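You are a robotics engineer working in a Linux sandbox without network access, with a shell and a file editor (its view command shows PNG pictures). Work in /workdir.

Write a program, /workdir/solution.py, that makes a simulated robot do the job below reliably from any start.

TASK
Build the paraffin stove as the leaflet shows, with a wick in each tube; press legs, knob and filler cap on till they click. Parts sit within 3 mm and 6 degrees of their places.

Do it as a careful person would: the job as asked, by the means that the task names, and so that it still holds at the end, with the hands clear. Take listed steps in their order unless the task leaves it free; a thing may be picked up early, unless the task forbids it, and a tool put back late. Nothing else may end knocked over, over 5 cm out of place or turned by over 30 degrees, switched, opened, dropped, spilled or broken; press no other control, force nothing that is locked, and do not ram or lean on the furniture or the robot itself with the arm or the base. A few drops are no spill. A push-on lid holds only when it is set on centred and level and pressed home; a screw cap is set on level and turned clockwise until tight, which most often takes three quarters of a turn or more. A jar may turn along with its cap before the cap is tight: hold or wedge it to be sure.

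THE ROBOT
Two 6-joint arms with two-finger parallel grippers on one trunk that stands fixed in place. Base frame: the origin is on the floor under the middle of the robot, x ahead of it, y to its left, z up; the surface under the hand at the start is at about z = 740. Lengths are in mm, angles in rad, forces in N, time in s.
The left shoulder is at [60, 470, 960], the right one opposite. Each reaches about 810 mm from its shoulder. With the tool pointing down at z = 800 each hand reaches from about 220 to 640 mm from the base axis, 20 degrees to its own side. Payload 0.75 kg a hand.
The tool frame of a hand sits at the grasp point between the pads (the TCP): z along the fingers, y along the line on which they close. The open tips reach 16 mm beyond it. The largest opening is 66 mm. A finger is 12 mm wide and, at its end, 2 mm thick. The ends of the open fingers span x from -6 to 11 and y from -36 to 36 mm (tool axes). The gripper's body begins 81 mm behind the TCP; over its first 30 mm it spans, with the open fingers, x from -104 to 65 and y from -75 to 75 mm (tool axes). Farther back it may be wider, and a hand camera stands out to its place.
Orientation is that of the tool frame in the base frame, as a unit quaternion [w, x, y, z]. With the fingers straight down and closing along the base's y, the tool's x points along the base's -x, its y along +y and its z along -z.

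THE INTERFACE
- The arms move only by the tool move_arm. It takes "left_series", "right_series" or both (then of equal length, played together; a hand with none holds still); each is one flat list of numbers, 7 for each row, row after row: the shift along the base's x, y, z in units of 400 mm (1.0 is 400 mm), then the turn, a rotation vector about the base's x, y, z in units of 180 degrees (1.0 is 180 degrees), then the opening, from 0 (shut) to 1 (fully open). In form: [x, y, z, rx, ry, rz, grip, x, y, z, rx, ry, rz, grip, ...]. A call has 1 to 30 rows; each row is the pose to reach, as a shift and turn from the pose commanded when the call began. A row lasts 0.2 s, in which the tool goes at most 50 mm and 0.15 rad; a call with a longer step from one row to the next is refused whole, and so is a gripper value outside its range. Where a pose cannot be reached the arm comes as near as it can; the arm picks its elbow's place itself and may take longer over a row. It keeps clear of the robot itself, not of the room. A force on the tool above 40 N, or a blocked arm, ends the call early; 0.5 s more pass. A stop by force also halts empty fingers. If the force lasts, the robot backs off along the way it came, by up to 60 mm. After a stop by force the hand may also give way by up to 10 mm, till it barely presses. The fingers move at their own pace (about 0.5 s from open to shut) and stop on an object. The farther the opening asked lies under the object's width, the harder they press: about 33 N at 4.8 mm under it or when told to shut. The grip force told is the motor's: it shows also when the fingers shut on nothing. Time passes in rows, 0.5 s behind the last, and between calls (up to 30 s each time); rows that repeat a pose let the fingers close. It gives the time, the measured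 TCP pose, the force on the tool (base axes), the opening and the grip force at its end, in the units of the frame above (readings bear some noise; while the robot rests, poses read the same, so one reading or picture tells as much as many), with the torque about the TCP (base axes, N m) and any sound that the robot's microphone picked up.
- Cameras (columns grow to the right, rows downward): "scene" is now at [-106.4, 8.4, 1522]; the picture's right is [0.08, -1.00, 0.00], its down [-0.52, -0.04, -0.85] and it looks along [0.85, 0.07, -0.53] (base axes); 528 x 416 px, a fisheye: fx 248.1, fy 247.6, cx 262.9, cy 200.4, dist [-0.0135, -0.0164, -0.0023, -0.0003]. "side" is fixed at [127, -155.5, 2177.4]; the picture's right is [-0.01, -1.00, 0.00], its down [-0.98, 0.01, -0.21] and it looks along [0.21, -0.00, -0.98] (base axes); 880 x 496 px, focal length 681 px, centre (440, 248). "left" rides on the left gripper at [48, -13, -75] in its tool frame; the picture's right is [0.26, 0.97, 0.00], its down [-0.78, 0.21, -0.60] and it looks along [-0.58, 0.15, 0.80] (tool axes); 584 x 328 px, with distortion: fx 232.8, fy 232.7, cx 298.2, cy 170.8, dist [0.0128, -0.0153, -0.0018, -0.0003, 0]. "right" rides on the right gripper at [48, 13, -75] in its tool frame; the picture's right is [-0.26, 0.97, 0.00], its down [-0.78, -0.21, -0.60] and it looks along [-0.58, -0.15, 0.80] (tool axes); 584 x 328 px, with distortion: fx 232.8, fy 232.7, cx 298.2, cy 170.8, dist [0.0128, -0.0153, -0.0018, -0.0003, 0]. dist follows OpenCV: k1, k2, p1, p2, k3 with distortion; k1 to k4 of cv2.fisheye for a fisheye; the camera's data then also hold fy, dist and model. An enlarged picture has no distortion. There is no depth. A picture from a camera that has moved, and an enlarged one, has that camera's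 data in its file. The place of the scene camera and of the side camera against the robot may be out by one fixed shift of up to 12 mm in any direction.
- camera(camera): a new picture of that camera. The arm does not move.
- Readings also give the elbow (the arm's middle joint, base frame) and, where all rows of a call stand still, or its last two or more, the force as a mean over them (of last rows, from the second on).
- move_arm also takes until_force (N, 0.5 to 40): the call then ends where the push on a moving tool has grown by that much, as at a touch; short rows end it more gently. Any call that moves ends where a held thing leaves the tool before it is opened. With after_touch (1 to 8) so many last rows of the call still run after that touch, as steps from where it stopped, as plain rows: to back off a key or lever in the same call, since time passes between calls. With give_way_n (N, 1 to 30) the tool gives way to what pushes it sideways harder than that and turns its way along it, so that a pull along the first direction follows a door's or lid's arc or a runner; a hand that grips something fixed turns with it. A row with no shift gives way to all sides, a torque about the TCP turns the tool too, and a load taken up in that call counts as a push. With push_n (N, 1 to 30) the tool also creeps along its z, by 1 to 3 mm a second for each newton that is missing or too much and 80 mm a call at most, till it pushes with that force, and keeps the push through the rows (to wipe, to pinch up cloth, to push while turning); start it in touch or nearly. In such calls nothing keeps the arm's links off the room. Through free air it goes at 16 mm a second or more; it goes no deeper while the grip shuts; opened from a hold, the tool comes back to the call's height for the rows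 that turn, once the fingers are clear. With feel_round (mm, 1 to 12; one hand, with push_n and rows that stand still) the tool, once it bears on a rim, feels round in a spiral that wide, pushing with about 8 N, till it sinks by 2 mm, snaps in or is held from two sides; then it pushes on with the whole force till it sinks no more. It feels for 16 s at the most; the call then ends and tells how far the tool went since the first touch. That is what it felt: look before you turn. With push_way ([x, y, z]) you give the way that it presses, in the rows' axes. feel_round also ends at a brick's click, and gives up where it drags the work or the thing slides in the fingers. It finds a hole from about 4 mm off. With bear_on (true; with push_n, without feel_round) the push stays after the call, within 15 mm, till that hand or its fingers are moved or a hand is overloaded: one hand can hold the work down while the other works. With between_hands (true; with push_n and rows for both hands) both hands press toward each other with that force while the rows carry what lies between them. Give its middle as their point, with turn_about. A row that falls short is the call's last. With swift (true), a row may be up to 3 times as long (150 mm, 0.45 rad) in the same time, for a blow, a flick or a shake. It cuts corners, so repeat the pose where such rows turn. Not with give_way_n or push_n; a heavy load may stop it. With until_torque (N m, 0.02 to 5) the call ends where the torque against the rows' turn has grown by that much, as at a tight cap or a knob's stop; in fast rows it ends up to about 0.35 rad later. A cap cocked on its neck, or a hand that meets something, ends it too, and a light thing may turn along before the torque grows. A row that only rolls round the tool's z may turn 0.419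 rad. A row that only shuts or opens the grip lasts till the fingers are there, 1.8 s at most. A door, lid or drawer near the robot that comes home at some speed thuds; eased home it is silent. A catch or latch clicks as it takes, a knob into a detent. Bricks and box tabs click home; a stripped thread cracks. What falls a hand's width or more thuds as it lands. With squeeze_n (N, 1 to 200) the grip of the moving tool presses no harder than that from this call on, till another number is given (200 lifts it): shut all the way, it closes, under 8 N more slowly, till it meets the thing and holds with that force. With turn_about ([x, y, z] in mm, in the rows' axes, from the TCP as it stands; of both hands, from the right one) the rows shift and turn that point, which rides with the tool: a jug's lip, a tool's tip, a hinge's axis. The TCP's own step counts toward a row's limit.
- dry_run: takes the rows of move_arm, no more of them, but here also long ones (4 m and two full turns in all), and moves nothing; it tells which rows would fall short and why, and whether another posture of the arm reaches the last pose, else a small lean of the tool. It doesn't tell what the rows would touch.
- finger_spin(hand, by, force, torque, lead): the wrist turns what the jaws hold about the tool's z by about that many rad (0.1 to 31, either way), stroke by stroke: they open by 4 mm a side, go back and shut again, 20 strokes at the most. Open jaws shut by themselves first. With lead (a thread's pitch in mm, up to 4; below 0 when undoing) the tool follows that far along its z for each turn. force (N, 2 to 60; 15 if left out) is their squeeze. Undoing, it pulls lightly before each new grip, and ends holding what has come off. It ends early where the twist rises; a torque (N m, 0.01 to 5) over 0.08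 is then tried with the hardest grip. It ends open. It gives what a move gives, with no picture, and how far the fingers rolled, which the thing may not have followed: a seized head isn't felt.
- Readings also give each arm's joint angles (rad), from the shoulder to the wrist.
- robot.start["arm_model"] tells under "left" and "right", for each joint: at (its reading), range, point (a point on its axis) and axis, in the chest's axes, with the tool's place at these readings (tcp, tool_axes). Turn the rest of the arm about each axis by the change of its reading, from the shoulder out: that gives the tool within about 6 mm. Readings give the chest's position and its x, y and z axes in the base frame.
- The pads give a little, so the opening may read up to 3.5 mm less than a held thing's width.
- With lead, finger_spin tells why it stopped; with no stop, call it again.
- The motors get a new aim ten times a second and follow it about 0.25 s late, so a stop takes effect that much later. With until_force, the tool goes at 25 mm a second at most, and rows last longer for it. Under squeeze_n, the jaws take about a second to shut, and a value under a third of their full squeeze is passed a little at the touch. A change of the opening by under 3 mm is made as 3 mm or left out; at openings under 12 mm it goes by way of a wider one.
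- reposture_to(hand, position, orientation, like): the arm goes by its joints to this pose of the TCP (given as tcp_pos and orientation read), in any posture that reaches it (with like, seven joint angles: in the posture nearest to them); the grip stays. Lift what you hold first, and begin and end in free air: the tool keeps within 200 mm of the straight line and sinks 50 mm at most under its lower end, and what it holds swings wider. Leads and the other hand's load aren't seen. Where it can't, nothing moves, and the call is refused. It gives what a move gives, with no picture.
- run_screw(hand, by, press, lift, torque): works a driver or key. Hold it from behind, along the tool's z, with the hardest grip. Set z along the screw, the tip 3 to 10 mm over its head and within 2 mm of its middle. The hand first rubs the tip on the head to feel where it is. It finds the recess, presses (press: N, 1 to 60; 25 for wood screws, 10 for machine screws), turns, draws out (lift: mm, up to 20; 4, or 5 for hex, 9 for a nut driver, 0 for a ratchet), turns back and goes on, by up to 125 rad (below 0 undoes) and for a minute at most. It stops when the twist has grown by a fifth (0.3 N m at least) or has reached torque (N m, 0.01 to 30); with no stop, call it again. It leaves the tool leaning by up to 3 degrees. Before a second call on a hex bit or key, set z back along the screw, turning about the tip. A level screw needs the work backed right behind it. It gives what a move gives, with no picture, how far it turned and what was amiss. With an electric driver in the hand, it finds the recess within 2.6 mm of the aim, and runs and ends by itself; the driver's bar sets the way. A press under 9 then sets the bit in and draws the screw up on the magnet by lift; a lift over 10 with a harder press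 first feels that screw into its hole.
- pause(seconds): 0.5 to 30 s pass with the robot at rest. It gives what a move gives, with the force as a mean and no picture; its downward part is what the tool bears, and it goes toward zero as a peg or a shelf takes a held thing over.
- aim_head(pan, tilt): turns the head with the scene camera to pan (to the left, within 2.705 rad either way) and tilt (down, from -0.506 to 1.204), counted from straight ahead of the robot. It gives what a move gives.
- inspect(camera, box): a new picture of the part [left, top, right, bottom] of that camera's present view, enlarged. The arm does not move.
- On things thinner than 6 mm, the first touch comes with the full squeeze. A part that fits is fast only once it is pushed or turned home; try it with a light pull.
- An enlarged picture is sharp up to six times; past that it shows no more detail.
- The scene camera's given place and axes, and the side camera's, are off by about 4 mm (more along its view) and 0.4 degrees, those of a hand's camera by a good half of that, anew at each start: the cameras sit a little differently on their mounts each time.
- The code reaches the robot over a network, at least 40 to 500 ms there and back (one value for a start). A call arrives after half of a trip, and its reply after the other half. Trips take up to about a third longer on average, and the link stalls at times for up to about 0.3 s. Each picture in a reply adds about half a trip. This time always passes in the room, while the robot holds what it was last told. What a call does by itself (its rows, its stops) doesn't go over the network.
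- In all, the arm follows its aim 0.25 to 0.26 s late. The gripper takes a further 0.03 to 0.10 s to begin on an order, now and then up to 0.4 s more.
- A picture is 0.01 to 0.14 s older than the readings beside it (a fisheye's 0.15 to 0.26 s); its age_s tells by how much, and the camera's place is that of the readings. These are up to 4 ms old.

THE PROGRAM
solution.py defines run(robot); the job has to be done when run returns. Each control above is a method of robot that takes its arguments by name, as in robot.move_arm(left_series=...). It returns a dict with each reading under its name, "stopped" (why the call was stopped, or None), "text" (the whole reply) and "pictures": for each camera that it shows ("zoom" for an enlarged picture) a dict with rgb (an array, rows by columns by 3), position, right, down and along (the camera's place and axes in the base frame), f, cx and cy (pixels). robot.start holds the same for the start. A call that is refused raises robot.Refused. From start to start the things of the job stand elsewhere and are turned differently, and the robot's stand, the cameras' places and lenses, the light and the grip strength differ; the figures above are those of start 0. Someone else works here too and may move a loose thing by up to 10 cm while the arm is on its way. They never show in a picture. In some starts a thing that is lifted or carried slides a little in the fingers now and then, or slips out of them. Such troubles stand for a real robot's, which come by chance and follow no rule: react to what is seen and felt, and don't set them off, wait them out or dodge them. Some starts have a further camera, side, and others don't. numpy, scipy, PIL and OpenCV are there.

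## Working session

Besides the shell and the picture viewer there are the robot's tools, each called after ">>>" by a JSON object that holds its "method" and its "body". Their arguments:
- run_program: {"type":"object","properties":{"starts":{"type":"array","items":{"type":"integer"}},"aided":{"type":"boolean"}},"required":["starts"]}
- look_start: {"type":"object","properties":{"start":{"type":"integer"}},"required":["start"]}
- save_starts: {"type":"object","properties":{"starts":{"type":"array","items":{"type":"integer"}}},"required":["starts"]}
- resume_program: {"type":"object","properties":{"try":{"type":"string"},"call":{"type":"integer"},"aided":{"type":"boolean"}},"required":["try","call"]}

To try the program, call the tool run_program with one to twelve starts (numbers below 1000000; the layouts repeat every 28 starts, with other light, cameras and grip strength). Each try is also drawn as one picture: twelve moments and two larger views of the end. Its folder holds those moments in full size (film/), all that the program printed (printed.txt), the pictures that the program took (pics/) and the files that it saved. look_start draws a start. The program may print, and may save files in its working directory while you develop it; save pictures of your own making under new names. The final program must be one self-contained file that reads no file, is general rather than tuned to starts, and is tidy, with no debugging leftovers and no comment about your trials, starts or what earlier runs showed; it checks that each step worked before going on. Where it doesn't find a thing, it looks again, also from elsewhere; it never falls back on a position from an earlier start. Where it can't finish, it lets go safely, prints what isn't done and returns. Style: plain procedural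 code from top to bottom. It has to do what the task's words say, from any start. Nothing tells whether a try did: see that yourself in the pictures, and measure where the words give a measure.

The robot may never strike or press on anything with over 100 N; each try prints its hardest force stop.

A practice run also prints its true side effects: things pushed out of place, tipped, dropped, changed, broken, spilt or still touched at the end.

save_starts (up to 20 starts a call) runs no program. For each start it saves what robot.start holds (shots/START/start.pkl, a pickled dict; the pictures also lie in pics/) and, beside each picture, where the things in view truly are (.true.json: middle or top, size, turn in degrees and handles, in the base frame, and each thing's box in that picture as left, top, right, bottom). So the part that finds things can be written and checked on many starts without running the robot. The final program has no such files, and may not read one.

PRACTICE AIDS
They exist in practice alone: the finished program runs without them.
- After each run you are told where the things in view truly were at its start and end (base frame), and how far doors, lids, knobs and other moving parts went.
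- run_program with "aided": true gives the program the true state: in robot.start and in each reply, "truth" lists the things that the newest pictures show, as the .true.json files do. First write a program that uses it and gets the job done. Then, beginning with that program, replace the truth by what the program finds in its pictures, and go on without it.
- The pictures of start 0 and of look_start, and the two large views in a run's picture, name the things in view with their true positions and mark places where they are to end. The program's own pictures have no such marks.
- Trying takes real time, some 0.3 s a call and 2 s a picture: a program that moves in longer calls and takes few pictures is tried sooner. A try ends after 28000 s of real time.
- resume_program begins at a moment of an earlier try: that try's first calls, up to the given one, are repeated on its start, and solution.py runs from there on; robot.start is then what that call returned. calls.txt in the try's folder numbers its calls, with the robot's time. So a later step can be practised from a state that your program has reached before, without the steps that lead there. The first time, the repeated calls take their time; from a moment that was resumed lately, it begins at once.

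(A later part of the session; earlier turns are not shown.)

```bash
cd /workdir && ls && wc -l src/*.py dev/*.py && cat src/a_core.py src/b_shapes.py
```

```text
D.pkl
Vs.pkl
Vs2.pkl
Vs3.pkl
ba.py
ba2.py
ba3.py
ba4.py
ba5.py
build.sh
cam.py
dev
ed.py
fit0.py
fv.py
gl.py
kin.py
lib.py
lp.sh
pics
pv.py
runs
shots
solution.py
src
src_old_ctx5
start0
t1.py
t10.py
t11.py
t12.py
t13.py
t14.py
t15.py
t16.py
t17.py
t18.py
t19.py
t2.py
t3.py
t4.py
t5.py
t6.py
t7.py
t8.py
t9.py
t_fing.py
t_fing2.py
t_fing3.py
t_mont.py
t_read.py
t_read2.py
t_stats.py
t_surv.py
t_view.py
  152 src/a_core.py
  184 src/b_shapes.py
  251 src/c_vision.py
  283 src/d_motion.py
   78 src/dbg.py
   78 src/e_calib.py
  201 src/f_find.py
  138 src/g_plan.py
  356 src/h_work.py
  100 src/i_main.py
   34 dev/common.py
   24 dev/e1.py
   19 dev/e2.py
   12 dev/e3.py
   29 dev/e4.py
   22 dev/e5.py
   18 dev/e6.py
   24 dev/e7.py
    7 dev/e8.py
   38 dev/exp0.py
   18 dev/exp1.py
 2066 total
"""Builds the paraffin stove: knob, filler cap, wicks, sleeves, wind shield, flame spreader, legs and pot stand.

All places are measured by fitting edge models of the parts to the pictures. Both arms are first calibrated on the
tank. One hand then carries a part while the other hand's camera watches it go in. Poses are 4 x 4 matrices in mm.
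"""
import cv2
import numpy as np
from scipy.optimize import least_squares
from scipy.spatial.transform import Rotation


class Record:
    """A bundle of named values."""

    def __init__(self, **values):
        vars(self).update(values)


class Trouble(Exception):
    """A step did not work out."""


DEG = np.pi / 180
UP = np.array([0., 0., 1.])
RNG = np.random.default_rng(0)
WORLD = Record(robot=None, arms=[], things=[], built=[], tank=None, board=None, table=None, scene=None,
               scene_fix=np.eye(4), views=[], worker=None, current=None, clicks=0, doubtful=False)


# ---------------------------------------------------------------- poses

def shift(x, y=None, z=None):
    p = np.asarray(x, float) if y is None else np.stack(np.broadcast_arrays(x, y, z), -1)
    T = np.tile(np.eye(4), p.shape[:-1] + (1, 1))
    T[..., :3, 3] = p
    return T


def spin(axis, angle):
    angle = np.asarray(angle, float)
    T = np.tile(np.eye(4), angle.shape + (1, 1))
    i, j = (axis + 1) % 3, (axis + 2) % 3
    T[..., i, i] = T[..., j, j] = np.cos(angle)
    T[..., j, i] = np.sin(angle)
    T[..., i, j] = -np.sin(angle)
    return T


def twist(x, pivot=np.zeros(3)):
    """Turns by the rotation vector x[3:] about the pivot and shifts by x[:3]."""
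    T = np.eye(4)
    T[:3, :3] = Rotation.from_rotvec(x[3:]).as_matrix()
    T[:3, 3] = x[:3] + pivot - T[:3, :3] @ pivot
    return T


def gap(A, B, point=np.zeros(3)):
    """Shift of a body's point and turn of the body on the way from pose B to pose A."""
    return np.r_[carry(A, point) - carry(B, point), Rotation.from_matrix(A[:3, :3] @ B[:3, :3].T).as_rotvec()]


def inv(T):
    return np.linalg.inv(T)


def carry(T, points):
    points = np.asarray(points, float)
    if points.ndim == 1:
        return T[..., :3, :3] @ points + T[..., :3, 3]
    return points @ np.swapaxes(T[..., :3, :3], -1, -2) + T[..., None, :3, 3]


def norm(v):
    return np.linalg.norm(v, axis=-1)


def unit(v):
    return v / (norm(v)[..., None] + 1e-12)


def polar(radius, angle, z=0.):
    return np.stack(np.broadcast_arrays(radius * np.cos(angle), radius * np.sin(angle), z), -1)


def swing(a, b, pivot):
    """The smallest turn about the pivot that takes direction a to direction b."""
    axis = np.cross(a, b)
    return twist(np.r_[0, 0, 0, unit(axis) * np.arctan2(norm(axis), a @ b)], pivot)


# ---------------------------------------------------------------- arm kinematics

JOINTS = [0, 1, 3, 4, 5, 6]
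LOWEST = np.array([-1.9, -1.3, 0.35, -2.7, -1.75, -2.95])
HIGHEST = np.array([1.9, 1.15, 2.9, 2.7, 2.0, 2.95])
ELBOW = np.array([59.55, 0., 300.])
FOREARM, HAND, LONGEST = 300., 199.74, 592.
PAD = np.array([4., 0., 10.])
STIFFNESS = np.array([157., 200., 350., 50., 117., 25.])


def links(arm, q):
    """Upper arm, forearm and tool as the robot itself reckons them."""
    q = np.asarray(q)
    upper = shift(arm.shoulder) @ spin(2, q[..., 0]) @ spin(1, q[..., 1])
    fore = upper @ shift(ELBOW) @ spin(1, q[..., 2])
    wrist = fore @ shift(FOREARM * UP) @ spin(2, q[..., 3]) @ spin(1, q[..., 4]) @ spin(2, q[..., 5])
    return upper, fore, wrist @ shift(HAND * UP)


def tool_pose(arm, q=None):
    """Where the tool truly is."""
    return arm.base @ links(arm, (arm.q if q is None else q) + arm.offset)[2]


def solve_read(arm, T, bend):
    """Joint angles for tool poses as the robot reckons them; bend is the sign of the wrist's pitch."""
    w = carry(T, -HAND * UP) - arm.shoulder
    d, upper = np.minimum(norm(w), 605.), norm(ELBOW)
    lean = np.arctan2(norm(w[..., :2]), w[..., 2])
    q1 = np.arctan2(w[..., 1], w[..., 0])
    q2 = lean - np.arccos(np.clip((upper ** 2 + d * d - FOREARM ** 2) / (2 * upper * d), -1, 1))
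    q2 = q2 - np.arctan2(ELBOW[0], ELBOW[2])
    q3 = lean + np.arccos(np.clip((FOREARM ** 2 + d * d - upper ** 2) / (2 * FOREARM * d), -1, 1)) - q2
    M = spin(1, -q2 - q3) @ spin(2, -q1) @ T
    return np.stack([q1, q2, q3, np.arctan2(bend * M[..., 1, 2], bend * M[..., 0, 2]),
                     bend * np.arccos(np.clip(M[..., 2, 2], -1, 1)),
                     np.arctan2(bend * M[..., 2, 1], -bend * M[..., 2, 0])], -1)


def solve(arm, T, bend=None):
    """Joint angles that bring the tool truly to T."""
    bend = np.sign(arm.q[4] + arm.offset[4]) if bend is None else bend
    return solve_read(arm, inv(arm.base) @ T, bend) - arm.offset


def stretch(q):
    """Distance from shoulder to wrist."""
    fold = q[..., 2] - np.arctan2(ELBOW[0], ELBOW[2])
    return np.sqrt(ELBOW @ ELBOW + FOREARM ** 2 + 2 * norm(ELBOW) * FOREARM * np.cos(fold))


def reachable(q, spare=0.):
    inside = ((q > LOWEST + spare) & (q < HIGHEST - spare)).all(-1)
    return inside & (stretch(q) < LONGEST - 100 * spare) & (np.abs(q[..., 4]) > 0.17 + spare)


def jacobian(arm, q, point=np.zeros(3)):
    here = links(arm, q)[2]
    return np.array([gap(T, here, point) for T in links(arm, q + 1e-5 * np.eye(6))[2]]).T * 1e5


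# ---------------------------------------------------------------- shapes

def tube(inner, outer, low, high, x=0., y=0.):
    return shift(x, y, (low + high) / 2), (outer, outer, (high - low) / 2), inner


def block(x0, x1, y0, y1, low, high, turn=0.):
    centre = shift((x0 + x1) / 2, (y0 + y1) / 2, (low + high) / 2)
    return spin(2, turn) @ centre, ((x1 - x0) / 2, (y1 - y0) / 2, (high - low) / 2), -1.


def frame_lines(x0, x1, y0, y1, z):
    corners = [(x0, y0, z), (x1, y0, z), (x1, y1, z), (x0, y1, z)]
    return [(corners[i - 1], corners[i]) for i in range(4)]


def model(solids, rings=(), sides=(), lines=(), wires=(), colour=None):
    """Solids block the way and the view. Rings (radius, z, x, y), the outlines of upright round walls
    (radius, low, high, x, y), lines and rolled rims (radius, z) are what shows as edges. Beads stand for the
    part while it is carried."""
    beads = []
    for T, half, inner in solids:
        for z in np.linspace(-half[2], half[2], int(half[2] / 11) + 2):
            if inner < 0:
                beads.append(carry(T, [[x, y, z] for x in (-half[0], 0, half[0]) for y in (-half[1], half[1])]))
                continue
            for r in [half[0]] + ([inner] if half[0] - 20 > inner > 20 else []):
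                beads.append(carry(T, polar(r, np.linspace(0, 2 * np.pi, int(r / 3.3) + 4, endpoint=False), z)))
    beads = np.vstack(beads)
    return Record(solids=solids, rings=[(*r, 0, 0)[:4] for r in rings], sides=[(*s, 0, 0)[:5] for s in sides],
                  lines=np.array(lines, float).reshape(-1, 2, 3), wires=[(*w, 0, 0)[:4] for w in wires], colour=colour,
                  beads=beads, middle=(beads.min(0) + beads.max(0)) / 2, height=beads[:, 2].max(), radius=norm(beads[:, :2]).max())


TUBES = polar(38.5, (22.5 + 45 * np.arange(8)) * DEG)[:, :2]
SOCKETS = polar(88., np.array([0, 120, 240]) * DEG)[:, :2]
NECK, PIN = np.array([46., -79.7]), np.array([-108., 0.])
FINS = np.array([60, 180, 300]) * DEG

TANK = model(
    [tube(0, 112, 0, 44), tube(0, 104, 44, 54), tube(0, 85, 54, 61), tube(0, 74.5, 123, 126), tube(73, 74.5, 126, 132),
     tube(52.5, 54, 126, 132), tube(0, 21, 126, 135), tube(0, 25, 126, 130), tube(7.8, 11, 54, 74, *NECK),
     tube(0, 3, 88, 102, *PIN), block(-119, -20, -6.5, 6.5, 85, 88)]
    + [tube(4.25, 6.8, 60, 128.5, *p) for p in TUBES] + [tube(5.25, 8.9, 54, 84, *p) for p in SOCKETS],
    rings=[(21, 135), (74.5, 132), (74.5, 123), (54, 132), (54, 126), (7.7, 74, *NECK), (10.9, 72.8, *NECK),
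           (2, 102, *PIN), (3, 88, *PIN)]
    + [(r, z, *p) for p in TUBES for r, z in ((4.25, 126.8), (6.8, 128.5))]
    + [(r, z, *p) for p in SOCKETS for r, z in ((5.25, 82.7), (8.9, 84))],
    sides=[(112, 10, 30), (11, 62, 72, *NECK), (3, 89, 100, *PIN)] + [(8.9, 66, 82, *p) for p in SOCKETS],
    lines=frame_lines(-119, -20, -6.5, 6.5, 87.8))
WICK = model([tube(0, 4, 0, 83)], rings=[(3, 83), (3, 0)], sides=[(3.95, 1, 82)], colour='white')
LEG = model([tube(0, 5, 0, 166), tube(0, 3, 166, 177)], rings=[(2, 177), (5, 166), (4, 0)],
            sides=[(5, 1, 166), (3, 167, 176)])
KNOB = model([tube(0, 9.5, 0, 21), tube(0, 6.3, 21, 24)], rings=[(9.5, 0), (9.5, 21), (6.3, 24), (4, 0)],
             sides=[(9.5, 0, 21)], colour='red')
CAP = model([tube(0, 14.5, 0, 14.8), tube(0, 13.6, 14.8, 16)], rings=[(14.5, 0), (12, 0), (14.5, 14.8), (13.6, 16)],
            sides=[(14.6, 0, 14.8)], colour='yellow')
INNER, OUTER, SHIELD = (model([tube(r - 0.6, r + 0.2, 0, h - 1)], sides=[(r, 4, h - 4)], wires=[(r, 1.2), (r, h - 1.2)])
                        for r, h in ((27.6, 85), (48.5, 90), (69.1, 92)))
SPREADER = model([tube(0, 25, 0, 8), tube(0, 29.5, 8, 10.4), tube(0, 7, 10.4, 26.4), tube(0, 5.5, 26.4, 28)],
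                 rings=[(25, 1.2), (29.5, 8), (29.5, 10.4), (7, 10.4), (7, 26.4), (5.5, 28)], sides=[(7, 11, 26)])
STAND = model([tube(56, 100, 0, 4)] + [block(46.5, 97.5, -3, 3, 4, 23.5, a) for a in FINS],
              rings=[(100, 4), (56, 4), (100, 0), (56, 0)] + [(3.6, 4, *p) for p in SOCKETS],
              lines=[carry(spin(2, a), [[x, y, z], [97.5, y, z]])
                     for a in FINS for y in (-3, 3) for x, z in ((56, 4), (46.5, 23.5))]
              + [carry(spin(2, a), [[x, y, 4], [x, y, 23.5]]) for a in FINS for y in (-3, 3) for x in (46.5, 97.5)])
WICK_HOLES = [(x, y) for y in (-54, -18, 18, 54) for x in (-22.5, 22.5)]
LEG_HOLES = [(0, y) for y in (-40, 0, 40)]
WICK_RACK = model([block(-35, 35, -68, 68, 0, 30)], rings=[(3, 83, *p) for p in WICK_HOLES],
                  sides=[(4, 31, 82, *p) for p in WICK_HOLES], lines=frame_lines(-35, 35, -68, 68, 30))
LEG_RACK = model([block(-14, 14, -56, 56, 0, 40)], rings=[(2.5, 177, *p) for p in LEG_HOLES],
                 sides=[(5, 41, 166, *p) for p in LEG_HOLES], lines=frame_lines(-14, 14, -56, 56, 40))
BATTENS = model([block(-85, 85, y - 5, y + 5, -12, 0) for y in (-40, 40)])
BOARD = model([block(-205, 135, -375, 379, -12, 0)], lines=frame_lines(-205, 135, -375, 379, 0))
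TABLE = model([block(-240, 600, -800, 800, -60, -12), block(165, 400, -130, 600, -12, 330)])
CART = model([block(-400, 150, -600, 600, 0, 840)])

GRIPPER = np.array([(x, y, -87, 14) for x in (-6, 6) for y in np.linspace(-62, 62, 7)]
                   + [(x, y, z, 5.5) for x in (-14, 14) for y in (-72, -58, 58, 72) for z in (-77, -97)]
                   + [(x, side * y, -90, 10) for x, y in ((-19, 60), (-25, 42), (-28, 20)) for side in (1, -1)]
                   + [(x, y, z, 17) for x, z in ((-90, -110), (-72, -118)) for y in (-10, 10)]
                   + [(-45, 0, -121, 18), (-7, 0, -118, 28), (0, 0, -155, 36), (0, 0, -192, 37)], float)


def finger_edges(z):
    """Back edge, front edge, inner face and outer face of a shut finger at z in the tool frame."""
    return (np.interp(z, [-75, -66, 16], [-26, -31, -1]), np.interp(z, [-75, -62, -50, -39, 16], [18, 30, 32, 22, 10]),
            0.102 * (16 - z), np.minimum(2 + 0.38 * (16 - z), 27))


def finger_balls():
    balls = []
    for z in (15, 11, 5, -3, -13, -26, -40, -54, -69):
        back, front, inner, outer = finger_edges(z)
        r = (outer - inner) / 2
        balls += [(x, side * (inner + r), z, r) for x in np.linspace(back + .7 * r, front - .7 * r, 3) for side in (1, -1)]
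    return np.array(balls)


FINGERS = finger_balls()


def hand_balls(arm, width):
    fingers = FINGERS + np.outer(np.sign(FINGERS[:, 1]), [0, width / 2, 0, 0])
    lens = arm.mount[:3, 3]
    return np.vstack([fingers, GRIPPER, [(*(lens + [4, 0, -7]), 14), (*(lens + [-17, 0, -11]), 8)]])


def arm_balls(arm, q, width=None, load=None):
    """Balls (x, y, z, radius) that cover hand, forearm, upper arm and load, for any number of postures."""
    upper, fore, tool = (arm.base @ T for T in links(arm, q + arm.offset))
    groups = [(tool, hand_balls(arm, arm.width if width is None else width)),
              (fore, np.array([(0, 0, z, 44 if z == 0 else 34) for z in np.linspace(0, 280, 8)])),
              (upper, np.array([(0, 0, z, 44) for z in np.linspace(0, 300, 7)] + [(0, 0, -50, 70)]))]
    if load is not None:
        groups.append((tool, np.c_[load, np.zeros(len(load))]))
    centres = np.concatenate([carry(T, balls[:, :3]) for T, balls in groups], -2)
    return centres, np.concatenate([balls[:, 3] for _, balls in groups])


def pack(bodies):
    """Solids of the bodies (model, pose), as arrays."""
    solids = [(T @ S, half, inner) for shape, T in bodies for S, half, inner in shape.solids]
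    into = inv(np.array([s[0] for s in solids]))
    return Record(turn=into[:, :3, :3].transpose(2, 1, 0).reshape(3, -1).astype(np.float32),
                  move=into[:, :3, 3].T.astype(np.float32), half=np.array([s[1] for s in solids], np.float32).T,
                  inner=np.array([s[2] for s in solids], np.float32))


def pose_of(thing):
    return tool_pose(thing.arm) @ thing.hold if thing.arm else thing.pose


def room(*without):
    """All that is known to stand about, but for the things named."""
    bodies = [(t.shape, pose_of(t)) for t in WORLD.things if t.pose is not None and t not in without]
    return pack(bodies + [(CART, np.eye(4))])


def screens(*without):
    """What may stand in the way of a view."""
    return room(WORLD.board, WORLD.table, *without)


def local(points, solids):
    return (points.astype(np.float32) @ solids.turn).reshape(points.shape[:-1] + solids.move.shape) + solids.move


def distance(points, solids):
    """Distance from each point to the nearest solid."""
    flat, out = points.reshape(-1, 3), []
    for i in range(0, len(flat), 2000):
        p = local(flat[i:i + 2000], solids)
        r, d = np.sqrt(p[:, 0] ** 2 + p[:, 1] ** 2), np.abs(p) - solids.half
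        wall = np.maximum(np.where(solids.inner > 0, solids.inner - r, -99), r - solids.half[0])
        d[:, 0] = np.where(solids.inner < 0, d[:, 0], wall)
        d[:, 1, solids.inner >= 0] = -99
        out.append((np.sqrt((np.maximum(d, 0) ** 2).sum(1)) + np.minimum(d.max(1), 0)).min(1))
    return np.concatenate(out).reshape(points.shape[:-1])


def blocked(points, eye, solids, skin=0.6):
    """Which points lie behind a solid, seen from the eye."""
    o = local(points, solids)
    d = local(eye, solids) - o + 1e-6
    half = solids.half - np.array([[skin / 2], [skin / 2], [skin / 3]])
    a, b = (-half - o) / d, (half - o) / d
    near = np.maximum(np.minimum(a, b).max(1), skin / norm(points - eye)[:, None])
    far = np.minimum(np.maximum(a, b).min(1), 1)
    closest = np.clip(-(o[:, :2] * d[:, :2]).sum(1) / (d[:, :2] ** 2).sum(1), near, far)
    r_min, r_near, r_far = (np.hypot(o[:, 0] + t * d[:, 0], o[:, 1] + t * d[:, 1]) for t in (closest, near, far))
    in_wall = (r_min < half[0]) & (np.maximum(r_near, r_far) > solids.inner + skin / 2)
    return ((near < far) & ((solids.inner < 0) | in_wall)).any(1)


def shaded(points, eye, centres, radii):
    """Which points lie behind one of the balls, seen from the eye."""
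    keep = norm(centres - eye) > radii + 4
    c, reach = centres[keep] - eye, norm(points - eye)[:, None]
    along = unit(points - eye) @ c.T
    t = np.clip(along, 0, reach)
    return ((c * c).sum(1) - 2 * t * along + t * t < (radii[keep] + 1.5) ** 2).any(1)
```

```bash
cd /workdir && cat src/d_motion.py
```

```text
# ---------------------------------------------------------------- moving

def settle_reading(arm, q, T, turn_noise, joint_noise=20.):
    """Joint angles that agree best with the angles q and the tool pose T (noise in mrad)."""
    weight = np.array([10.] * 3 + [1000 / turn_noise] * 3)
    A = np.vstack([jacobian(arm, q) * weight[:, None], np.eye(6) * 1000 / joint_noise])
    best = q
    for _ in range(2):
        miss = np.r_[gap(T, links(arm, best)[2]) * weight, (q - best) * 1000 / joint_noise]
        best = best + np.linalg.lstsq(A, miss, rcond=None)[0]
    return best


def read_pose(reply, side):
    T = shift(reply[side + '_tcp_pos'])
    T[:3, :3] = Rotation.from_quat(np.roll(reply[side + '_orientation'], -1)).as_matrix()
    return T


def take(reply):
    """Notes what a reply tells about the arms."""
    for arm in WORLD.arms:
        q = np.array(reply[arm.side + '_joint angles'])[JOINTS] * arm.signs
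        arm.q = settle_reading(arm, q, read_pose(reply, arm.side), 1.1, 0.6)
        arm.width = float(reply[arm.side + '_grip_width'])
    return listen(reply)


def listen(reply):
    heard = [line for line in reply.get('text', '').splitlines() if line.startswith('heard')]
    WORLD.clicks += any('snap' in line or 'click' in line for line in heard)
    return reply


def make_arm(side, start):
    hand = 1 if side == 'left' else -1
    told = start['arm_model'][side]
    tool = shift(start[side + '_tcp_pos'])
    tool[:3, :3] = Rotation.from_matrix(np.transpose(told['tool_axes'])).as_matrix()
    mount = inv(tool) @ picture_pose(start['pictures'][side])
    arm = Record(side=side, signs=np.array([-hand, 1, 1, -hand, 1, -hand]), base=np.eye(4), offset=np.zeros(6),
                 shoulder=np.array(told['point'][1]) + np.round(start['chest position']), given_mount=mount,
                 mount=mount, width=66., grip=1., load=None, bearing=False, calibrated=False, retreat=None,
                 rest=np.array([-0.1 * hand, -0.5, 1.9, 0, 1.2, 0]))
    arm.q = np.array(told['at'])[JOINTS] * arm.signs
    arm.aim = arm.q
    arm.drag = np.array([[0, 0, 3.5, 0], [-2, -21, 4, 16], [-2, -5, 5, 5], [0, 0, 5, 1], [0, -2, 5, 0], [0, 0, 6, 0]], float)
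    arm.drag_cover = np.array([np.diag(np.square(s)) for s in
                               ([2, 0, 2, 0], [3, 9, 3, 5], [3, 4, 3, 3], [2, 3, 4, 2], [2, 3, 2, 2], [2, 0, 4, 0])], float)
    return arm


def other(arm):
    return WORLD.arms[arm is WORLD.arms[0]]


def drag_terms(arm, q, way):
    """A joint rests off its aim by a sag and, along the way it came, by friction; both grow with its load."""
    _, fore, tool = links(arm, q + 1e-4 * np.eye(7, 6, -1))
    height = 0.8 * fore[:, 2, 3] + 0.9 * carry(tool, -HAND * UP)[:, 2] + 0.6 * carry(tool, -120 * UP)[:, 2]
    load = (height[0] - height[1:]) * 1e4 / [1, 900, 450, 48, 48, 1]
    return np.stack([np.ones(6), load, way, way * np.abs(load)], 1)


def strain_for(arm, q, point, force):
    """How far the aims must lead for the point (tool frame) to push with this force."""
    return jacobian(arm, q, point)[:3].T @ force / 1000 / STIFFNESS


def aim_for(arm, q, way=np.zeros(6)):
    aim = q + (drag_terms(arm, q, way) * arm.drag).sum(1) / 1000
    if arm.load and arm.bearing:
        aim += strain_for(arm, q, carry(arm.load.hold, arm.load.shape.middle), arm.load.shape.craft.weight * UP)
    return aim


def learn_drag(arm, before, goal, way):
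    """Corrects sag and friction by where the joints came to rest."""
    terms, miss = drag_terms(arm, goal, way), (goal - arm.q) * 1000
    wander = 0.05 + min(3, 6 * np.abs(goal - before).max())
    for j in np.nonzero(np.abs(way) > 0.99)[0]:
        cover = arm.drag_cover[j] + np.diag([wander, 0, wander, 0])
        gain = cover @ terms[j] / (terms[j] @ cover @ terms[j] + (1, 2, 2, 40, 12, 40)[j])
        arm.drag[j] += gain * np.clip(miss[j], -12, 12)
        arm.drag[j, 2:] = np.maximum(arm.drag[j, 2:], 0)
        arm.drag_cover[j] = cover - np.outer(gain, terms[j] @ cover)


def reposture(arm, aim):
    T = links(arm, aim)[2]
    like = np.insert(aim * arm.signs, 2, 0.)
    reply = take(WORLD.robot.reposture_to(hand=arm.side, position=T[:3, 3].tolist(), like=like.tolist(),
                                          orientation=np.roll(Rotation.from_matrix(T[:3, :3]).as_quat(), 1).tolist()))
    arm.aim = None if reply['stopped'] else aim
    return reply


def play(arm, aims, **options):
    """Sends joint aims as rows. After a stop the last commanded pose is unknown and is first set anew."""
    if arm.aim is None:
        reposture(arm, aim_for(arm, arm.q))
    if arm.aim is None:
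        raise Trouble(f'the {arm.side} arm is held fast')
    start = links(arm, arm.aim)[2]
    way = gap(links(arm, aims[0])[2], start)
    aims = list(np.linspace(arm.aim, aims[0], int(max(norm(way[:3]) / 35, norm(way[3:]) / 0.11)) + 2)[1:-1]) + list(aims)
    rows = [np.r_[gap(T, start) / ([400] * 3 + [np.pi] * 3), arm.grip] for T in links(arm, np.array(aims))[2]]
    reply = take(WORLD.robot.move_arm(**{arm.side + '_series': np.ravel(rows).tolist()}, **options))
    arm.aim = None if reply['stopped'] or 'out of reach' in reply['text'] else aims[-1]
    check_load(arm)
    return reply


def check_load(arm):
    if arm.load and arm.load.width > 3 and arm.width < min(arm.load.width - 2, 2):
        lose(arm.load, 'has slipped out of the fingers')


def lose(thing, how):
    if thing.arm:
        thing.arm.load, thing.tumbled = None, True
    thing.last, thing.pose, thing.arm, thing.examined = pose_of(thing), None, None, False
    raise Trouble(f'the {thing.name} {how}')


def straight(A, B, steps):
    way = gap(B, A)
    return np.array([twist(way * (i + 1) / steps, A[:3, 3]) @ A for i in range(steps)])


def glide(arm, goal, pace=18., free=True):
    """Moves the tool straight to the goal, so many mm a row, and makes up for the joints' friction."""
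    before, here = arm.q, tool_pose(arm)
    way = gap(goal, here)
    steps = int(np.clip(max(norm(way[:3]) / pace, norm(way[3:]) / 0.07) + 1, 1, 25))
    path = solve(arm, straight(here, goal, steps))
    moves = np.diff(np.vstack([before, path]), axis=0)
    if np.abs(moves).max() > 0.3 or not reachable(path, -0.08).all():
        raise Trouble(f'the {arm.side} arm cannot follow the way')
    ways = np.clip(moves * steps / 0.0007, -1, 1)
    aims = [aim_for(arm, q, w) for q, w in zip(path, ways)]
    reply = play(arm, aims + [aims[-1], aim_for(arm, path[-1])])
    if free and not reply['stopped']:
        learn_drag(arm, before, path[-1], ways[-1])
    return reply


def go(arm, goal, within, point=PAD, free=True):
    """Moves straight till the point, given in the tool frame, is where it should be; its height matters less."""
    stops = 0
    for _ in range(5 if free else 3):
        miss = gap(goal, tool_pose(arm), point)
        if norm(miss[:3] * [1, 1, 0.5]) < within and norm(miss[3:]) < 0.015 * within or stops > 1:
            break
        stops += bool(glide(arm, goal, free=free)['stopped'])
    return norm(gap(goal, tool_pose(arm), point)[:3])


def set_grip(arm, width):
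    """Opens the fingers to so many mm; 0 shuts them hard."""
    arm.grip = float(np.clip(width / 66, 0, 1))
    play(arm, [aim_for(arm, arm.q)] * 5)
    return arm.width


def open_wide(arm):
    if arm.grip < 1 and clearance(arm, arm.q, room(), width=66) > 5:
        set_grip(arm, 66)


def withdraw(arm):
    """Takes the hand straight back out of a tight spot."""
    goal, arm.retreat = arm.retreat, None
    if goal is not None:
        glide(arm, goal, 10, free=False)


def clearance(arm, q, solids, load=None, width=None, alone=False):
    """The least distance of the arm and its load from the room, its own base and the other arm."""
    centres, radii = arm_balls(arm, q, width, load)
    keep = np.arange(len(radii)) != len(FINGERS) + len(GRIPPER) + 17
    centres, radii = centres[..., keep, :], radii[keep]
    least = (distance(centres, solids) - radii).min(-1)
    hand = slice(len(FINGERS) + len(GRIPPER) + 2)
    least = np.minimum(least, (norm(centres[..., hand, :2] - arm.shoulder[:2]) - radii[hand]).min(-1) - 70)
    least = np.minimum(least, np.minimum(720 - np.abs(centres[..., 1]).max(-1), centres[..., hand, 0].min(-1) - 60))
    return least if alone else np.minimum(least, apart(arm, centres, radii) - 20)


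def apart(arm, centres, radii, their_q=None):
    theirs, their_radii = arm_balls(other(arm), other(arm).q if their_q is None else their_q)
    squares = (centres ** 2).sum(-1)[..., None] + (theirs ** 2).sum(-1) - 2 * centres @ theirs.T
    return (np.sqrt(np.maximum(squares, 0)) - their_radii - radii[:, None]).min((-1, -2))


def load_of(arm):
    return carry(arm.load.hold, arm.load.shape.beads) if arm.load else None


def route(arm, goal):
    """Postures that lead to the goal well clear of everything: straight there, or with the arm raised."""
    solids, load = room(arm.load), load_of(arm)
    wanted = 35 if arm.calibrated else 70
    ends = np.array([arm.q, goal])
    spare = clearance(arm, ends, solids, load) - 3
    lever = np.array([600, 650, 450, 150, 250, 100])

    def lowest(path):
        centres, radii = arm_balls(arm, path, load=load)
        return (centres[..., 2] - radii)[:, radii < 40].min(-1)

    def clear(a, b):
        path = np.linspace(a, b, int(norm((b - a) * lever) / 25) + 3)
        growth = 0.15 * norm((path[:, None] - ends) * lever)
        return ((lowest(path) > np.minimum(WORLD.board.pose[2, 3] + 115, (lowest(ends) - 3 + growth).min(1))).all()
                and (clearance(arm, path, solids, load) > np.minimum(wanted, (spare + growth).min(1))).all())

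    if clear(*ends):
        return [goal]
    for attempt in range(150):
        lift = RNG.uniform(0.05, min(0.2 + 0.05 * attempt, 0.9), (2, 1)) * [0, -1, 0, 0, 0, 0]
        a, b = np.clip(ends + lift + RNG.normal(0, min(0.01 * attempt, 0.45), (2, 6)), LOWEST, HIGHEST)
        if clear(ends[0], a) and clear(b, goal) and clear(a, b):
            return [a, b, goal]
    return None


def travel(arm, goal):
    """Takes the arm to a posture by its joints; the other arm makes way if need be."""
    corners = route(arm, goal)
    if corners is None and not other(arm).load and norm(other(arm).q - other(arm).rest) > 0.3:
        park(other(arm), insist=False)
        corners = route(arm, goal)
    if corners is None:
        raise Trouble(f'the {arm.side} arm finds no clear way')
    for corner in corners:
        hops = int(np.abs((corner - arm.q) * [1, 1, 1, .6, .8, .4]).max() / 0.9) + 1
        for q in np.linspace(arm.q, corner, hops + 1)[1:]:
            hop(arm, q)


def hop(arm, q, splits=2):
    """One move by the joints. In a stretched arm friction alone can pass for a force, so there it is tried again."""
    for _ in range(3):
        try:
            reposture(arm, aim_for(arm, q, 0.8 * np.clip((q - arm.q) / 0.02, -1, 1)))
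        except WORLD.robot.Refused:
            if not splits:
                raise Trouble(f'the {arm.side} arm refuses its way')
            hop(arm, (arm.q + q) / 2, splits - 1)
            return hop(arm, q, splits - 1)
        check_load(arm)
        if np.abs(arm.q - q).max() < 0.12:
            return
        if stretch(arm.q) < 550:
            break
    raise Trouble(f'the {arm.side} arm was held up')


def steady(arm):
    """Takes the strain off the joints, so that they stop creeping."""
    play(arm, [aim_for(arm, arm.q)] * 2)


def park(arm, insist=True):
    if norm(arm.q - arm.rest) > 0.15 and (insist or route(arm, arm.rest)):
        travel(arm, arm.rest)


def heading(azimuth, tilt, roll=0.):
    """Axes whose z leans from straight down towards the azimuth."""
    return spin(2, azimuth) @ spin(1, np.pi - np.asarray(tilt)) @ spin(2, roll)


def lookouts(arm, target, reach, tilts, azimuths=(-np.pi, np.pi), count=1500, spare=35):
    """Free postures in which the hand's camera looks at the target from the given distances and directions."""
    turn = heading(RNG.uniform(*azimuths, count), RNG.uniform(*tilts, count), RNG.uniform(-np.pi, np.pi, count))
    cameras = shift(target) @ turn @ shift(0, 0, -RNG.uniform(*reach, count)) @ spin(0, -0.25)
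    q = np.vstack([solve(arm, cameras @ inv(arm.mount), bend) for bend in (1, -1)])
    q = q[reachable(q, 0.05) & (np.abs(q[:, 3]) < 2.0)][:400]
    return q[clearance(arm, q, room(arm.load), load_of(arm)) > spare] if len(q) else q
```

```bash
cd /workdir && cat src/g_plan.py src/i_main.py && cat dev/common.py dev/e8.py
```

```text
# ---------------------------------------------------------------- planning grips

def craft(shape, spots, tilts, lift, start, hovers, entry, weight, short=0., aside=0., press=False, symmetry=24):
    """How a part is handled. Spots (azimuth, radius, height, thickness) are where the pads may hold it and tilts how
    far the tool may lean there, the best first. It is lifted by lift and brought to start mm over its seat, from
    aside where the burner is in the way. It is watched at the hovers, engages at entry and is let go at short."""
    options = [(spot, tilt, roll) for spot in spots for tilt in tilts for roll in (0, np.pi)]
    poses = np.array([spin(2, a * DEG) @ shift(0, r, h) @ heading(0, tilt * DEG, roll) @ shift(-PAD)
                      for (a, r, h, _), tilt, roll in options])
    widths = np.array([spot[3] for spot, _, _ in options])
    merit = np.array([-abs(abs(tilt) - tilts[0]) / 20 - (spot[2] != spots[0][2]) for spot, tilt, _ in options])
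    opening = min(widths.max() + 15, 66)
    balls = np.vstack([FINGERS + np.outer(np.sign(FINGERS[:, 1]), [0, opening / 2, 0, 0]), GRIPPER])
    free = (distance(carry(poses, balls[:, :3]), pack([(shape, np.eye(4))])) - balls[:, 3]).min(-1) > 2
    shape.craft = Record(grips=poses[free], merit=merit[free], widths=widths[free], opening=opening, lift=lift,
                         start=start, hovers=hovers, entry=entry, weight=weight, short=short, aside=aside, press=press,
                         turns=spin(2, np.arange(symmetry) * 2 * np.pi / symmetry))


LEANS = (0, 15, -15, 28, -28, 40, -40, 50, -50, 60, -60)
craft(KNOB, [(0, 0, 14, 19)], (45, 0, 15, 30, 55, 65, 75, 85, 95, 135), 50, 45, [24], 14, 0.1, press=True)
craft(CAP, [(0, 0, 11, 29)], (20, 0, 10, 30, 40, 50, 60, 70, 135), 50, 21, [19], 9.5, 0.3, aside=35, press=True)
craft(WICK, [(0, 0, 73, 8)], (60, 20, 30, 40, 50, 70, 80), 60, 103, [78], 68, 0.05, short=12)
craft(INNER, [(0, 0, 66, 56)], (50, 20, 30, 40, 60, 70, 80), 50, 53, [28], 9, 0.6)
craft(OUTER, [(0, 48.6, h, 2) for h in (79, 83)], LEANS, 50, 102, [100, 20], 6, 1.1)
craft(SHIELD, [(0, 69.2, h, 2) for h in (81, 85)], LEANS, 50, 107, [105, 20], 6, 1.6)
craft(SPREADER, [(0, 0, 21, 14)], (30, 0, 15, 40, 50, 60, 70), 50, 43, [18], 8, 0.8)
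craft(LEG, [(0, 0, 158, 10), (0, 0, 173.5, 6)], (60, 30, 40, 50, 70, 80, 90), 70, 60, [38], 28, 1., press=True)
craft(STAND, [(a, 78, 3, 44) for a in range(0, 120, 8)], LEANS, 50, 42, [20], 11, 4., symmetry=3)


def pick_stroke(grasp, craft):
    """Tool poses from the first look to the lifted part."""
    return np.stack([grasp @ shift(0, 0, -70), grasp @ shift(0, 0, -25), grasp, shift(craft.lift / 2 * UP) @ grasp,
                     shift(craft.lift * UP) @ grasp], -3)


def place_stroke(seat, grips, craft):
    """Tool poses from above the seat to where the empty hand is clear again."""
    seated = seat @ craft.turns @ grips[:, None]
    start = craft.start * UP + craft.aside * unit((seat - WORLD.tank.pose)[:3, 3] * [1, 1, 0])
    low = shift(craft.short * UP) @ seated
    return np.stack([shift(start) @ seated, shift(min(craft.hovers[0], craft.short + 50) * UP) @ seated,
                     low, low @ shift(0, 0, -20), low @ shift(0, 0, -55)], -3)


def rate(arm, strokes, solids, opening, needs, ease=0.04):
    """Joint angles for the strokes, with either bend of the wrist, and how roomy and easy each is."""
    q = np.stack([solve(arm, strokes, bend) for bend in (1, -1)], -3)
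    merit = np.full(q.shape[:-2], -np.inf)
    able = reachable(q, ease).all(-1) & (np.abs(np.diff(q, axis=-2)).max((-1, -2)) < 0.9)
    good = q[able]
    if len(good):
        spare = np.full(len(good), 8.)
        for i in 2, 0, 4, 1, 3:
            left = spare > 0
            if left.any():
                room_left = clearance(arm, good[left, i], solids, width=opening, alone=True) - needs[i]
                spare[left] = np.minimum(spare[left], room_left)
        strain = (np.maximum(stretch(good) - 555, 0) / 8 + 10 * np.maximum(0.55 - np.abs(good[..., 4]), 0)
                  + 2 * np.maximum(np.abs(good[..., 3]) - 1.3, 0)).max(-1)
        merit[able] = np.where(spare > 0, 3 * np.log(0.1 + np.maximum(spare, 0) / 8) - strain, -np.inf)
    return q.reshape(len(strokes), -1, 5, 6), merit.reshape(len(strokes), -1)


def rate_places(arm, thing, seat, grips):
    craft, held = thing.shape.craft, thing.arm is not None
    return rate(arm, place_stroke(seat, grips, craft), room(thing), craft.opening - 5,
                np.array([12, 4, 2, 3, 12]) - 3 * held, -0.02 if held else 0.04)


def plan_place(thing, seat):
    """The best postures for bringing a held part to the seat, or None."""
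    places, merit = rate_places(thing.arm, thing, seat, inv(thing.hold)[None])
    merit = merit[0] - 0.8 * norm(places[0, :, 0, 3:] - thing.arm.q[3:])
    return places[0, merit.argmax()] if merit.max() > -np.inf else None


def plan_transfer(thing, seat):
    """The best hand, grip and postures for picking the part up on its way to the seat, or None."""
    craft, best = thing.shape.craft, None
    strokes = pick_stroke(thing.pose @ craft.turns @ craft.grips[:, None], craft)
    for arm in WORLD.arms:
        picks, pick_merit = rate(arm, strokes, room(thing), craft.opening, (14, 4, 1, 3, 12))
        pads, lenses = carry(strokes[:, :, 2], PAD), carry(strokes[:, :, 1], arm.mount[:3, 3])
        view = distance(np.linspace(0.88 * pads + 0.12 * lenses, lenses, 14), screens(thing)).min(0)
        pick_merit -= np.repeat(np.interp(view, [3, 12], [7, 0]), 2, 1)
        usable = np.nonzero(pick_merit.max(1) > -np.inf)[0]
        if not len(usable):
            continue
        places, place_merit = rate_places(arm, thing, seat, craft.grips[usable])
        swirl = norm(picks[usable, :, None, 4, 3:] - places[:, None, :, 0, 3:])
        merit = pick_merit[usable, :, None] + place_merit[:, None] + craft.merit[usable, None, None] - 0.8 * swirl
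        merit += (arm is WORLD.worker) + RNG.normal(0, min(0.7 * thing.failures, 2), merit.shape)
        g, i, _ = np.unravel_index(merit.argmax(), merit.shape)
        if merit.max() > (best.merit if best else -np.inf):
            best = Record(merit=merit.max(), thing=thing, arm=arm, grip=craft.grips[usable[g]],
                          width=craft.widths[usable[g]], pick=picks[usable[g], i])
    return best


def free_places(thing):
    """Poses in which the part could rest on the board, clear of everything else."""
    shape, others = thing.shape, room(thing, WORLD.board, WORLD.table)
    ways = stances(shape)
    ways = ways[2:] if shape in (WICK, LEG) else [ways[0]] * len(ways) + ways[2:] * (shape in (KNOB, CAP))
    for _ in range(400):
        place = shift(RNG.uniform(-190, 120), RNG.uniform(-360, 360), 0) @ ways[RNG.integers(len(ways))]
        beads = carry(place, shape.beads)
        on_board = (beads[:, :2] > [-200, -370]).all() and (beads[:, :2] < [130, 370]).all()
        if on_board and distance(carry(WORLD.board.pose, beads), others).min() > 22:
            yield WORLD.board.pose @ place


def leads_on(thing, place, seat):
    """Whether the part could be taken from that place to its seat."""
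    pose, arm = thing.pose, thing.arm
    thing.pose, thing.arm = place, None
    plan = plan_transfer(thing, seat)
    thing.pose, thing.arm = pose, arm
    return plan is not None and plan.merit > -16


def plan_stopover(thing, seat):
    """A place on the board where the part can be set down for a better grip; failing that, any place for it."""
    options = []
    for place in free_places(thing):
        if (plan_place(thing, place) if thing.arm else plan_transfer(thing, place)) is not None:
            if seat is None or leads_on(thing, place, seat):
                return place
            options.append(place)
        if len(options) > 25:
            break
    if not options:
        raise Trouble(f'the {thing.name} cannot be handled where it is')
    return max(options, key=lambda place: place[2, 2])


# ---------------------------------------------------------------- the job

STEPS = ([('filler cap', shift(*NECK, 64.5)), ('knob', shift(*PIN, 88))]
         + [('wick', shift(*TUBES[i], 60)) for i in (7, 0, 6, 1, 5, 2, 4, 3)]
         + [(name, shift(0, 0, 126)) for name in ('inner sleeve', 'outer sleeve', 'wind shield')]
         + [('flame spreader', shift(0, 0, 203))] + [('leg', shift(*p, 56)) for p in SOCKETS]
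         + [('pot stand', shift(0, 0, 222))])


ATTEMPTS = 10


def loose(name):
    return [t for t in WORLD.things if t.name == name and t not in WORLD.built]


def seat_for(name, nominal):
    """The seat in the base frame; the flame spreader's lies where the inner sleeve has come to stand."""
    seat = WORLD.tank.pose @ nominal
    for part in WORLD.built:
        if name == 'flame spreader' and part.shape is INNER:
            seat[:2, 3] = carry(part.pose, INNER.height * UP)[:2]
    return seat


def fetch(choices, seat):
    """Takes the handiest of these parts into a hand."""
    best = None
    for thing in choices:
        plan = plan_transfer(thing, seat)
        if not thing.examined and (thing.tumbled or plan is None and len(choices) == 1):
            examine(thing)
            plan = plan_transfer(thing, seat)
        if plan and (best is None or plan.merit > best.merit):
            best = plan
        if best and best.merit > -6:
            break
    best = best or plan_transfer(choices[0], plan_stopover(choices[0], seat))
    WORLD.current = best.thing
    pick_up(best)


def install(name, nominal):
    """Fits one part, and starts over from wherever it is if a step fails."""
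    WORLD.current = None
    for attempt in range(ATTEMPTS):
        try:
            find_missing()
            seat, thing = seat_for(name, nominal), WORLD.current
            if thing is None or thing.arm is None:
                fetch([thing] if thing else loose(name), seat)
            follow_stove()
            seat, thing = seat_for(name, nominal), WORLD.current
            postures = plan_place(thing, seat)
            if postures is None or thing.failures % 4 == 3:
                set_down(thing, plan_stopover(thing, seat))
                thing.failures += 1
                continue
            put_in(thing, seat, postures)
            if not seated(thing, seat):
                raise Trouble(f'the {name} does not sit right')
            WORLD.built.append(thing)
            return
        except Trouble as trouble:
            print('trying again:', trouble)
            if WORLD.current:
                WORLD.current.failures += 1
            for arm in WORLD.arms:
                withdraw(arm)
    raise Trouble(f'the {name} could not be fitted')


def clear_away():
    """Sets down what a hand still holds and takes both hands away."""
    for arm in WORLD.arms:
        try:
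            withdraw(arm)
            if arm.load:
                set_down(arm.load, plan_stopover(arm.load, None))
            park(arm)
        except (Trouble, WORLD.robot.Refused) as trouble:
            print('while clearing away:', trouble)


def run(robot):
    steps = list(STEPS)
    try:
        begin(robot)
        survey(overview())
        for arm in WORLD.arms:
            calibrate(arm)
            park(arm)
        align_scene()
        while steps:
            install(*steps[0])
            steps.pop(0)
        print('the stove is built')
    except (Trouble, robot.Refused) as trouble:
        print(f'stopped: {trouble}; not fitted:', ', '.join(name for name, _ in steps))
    clear_away()
def named(n): return [t for t in WORLD.things if t.name == n]
def resume(path, robot):
    load_state(path, robot); take(robot.start)
    if not WORLD.built: WORLD.built = [WORLD.tank]
    for t in WORLD.things:
        if not isinstance(vars(t).get('failures'), int): t.failures = 0
        vars(t).setdefault('examined', False); vars(t).setdefault('tumbled', t.shape is KNOB)
    for p in [WORLD.scene] + [a.whole for a in WORLD.arms]: vars(p).setdefault('fix', np.eye(4))
    for a in WORLD.arms: vars(a).setdefault('bearing', False); vars(a).setdefault('retreat', None)
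def traced(name, show):
    f = globals()[name]
    def g(*a, **k):
        r = f(*a, **k); say(name, *show(r, *a, **k)); return r
    globals()[name] = g
def _rel(t, seat):
    R = inv(seat) @ pose_of(t); return R[:3, 3], R[:2, 2] / DEG
def _F(arm): return DBG.last.get(arm.side + '_wrist_force')
traced('measure', lambda r, t, seat, p: _rel(t, seat))
traced('enter', lambda r, t, seat: (r, *_rel(t, seat), _F(t.arm)))
traced('press', lambda r, t, seat: (r, *_rel(t, seat)))
traced('seated', lambda r, t, seat: (r, t.name, *_rel(t, seat)))
traced('set_down', lambda r, t, place: (t.name, place[:3, 3], place[:3, 2]))
traced('scout', lambda r, t, *a: (t.name, r[:3, 3], r[:3, 2]))
traced('pick_up', lambda r, p: (p.thing.name, p.arm.side, f'{p.merit:.1f} t{np.arccos(-p.grip[2,2])/DEG:.0f}{"u" if p.grip[2,0]>0 else "d"} h{carry(p.grip, PAD)[2]:.0f}', 'width', p.arm.width, _F(p.arm)))
_install = install
def install(name, nominal):
    _install(name, nominal); say('=== DONE', name, len(WORLD.built) - 1, 'time', DBG.now, 'real', _time.time() - DBG.t0); save_state(f's{len(WORLD.built) - 1}_{DBG.calls}')
_run = run
_glide = glide
def glide(arm, goal, pace=18., free=True):
    q0, drag, n0 = arm.q, arm.drag.copy(), DBG.calls; r = _glide(arm, goal, pace, free)
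    DBG.glides.append(dict(call=DBG.calls, side=arm.side, q0=q0, goal=solve(arm, goal), q=arm.q, drag=drag, free=free, pace=pace, miss=gap(tool_pose(arm), goal, PAD), load=arm.load.name if arm.load else None,
                           by=_sys._getframe(1).f_code.co_name + '<' + _sys._getframe(2).f_code.co_name, way=gap(goal, tool_pose(arm, q0), PAD)))
    return r
ATTEMPTS = 3
def job(robot):
    resume('/workdir/runs/013_start11/found.state', robot)
    for a in WORLD.arms: park(a)
    align_scene(); named('filler cap')[0].pose[:3, 3] = 273.4, -26.5, 751
    for step in STEPS[:5]: install(*step)
def run(robot): guarded(job, robot)
```

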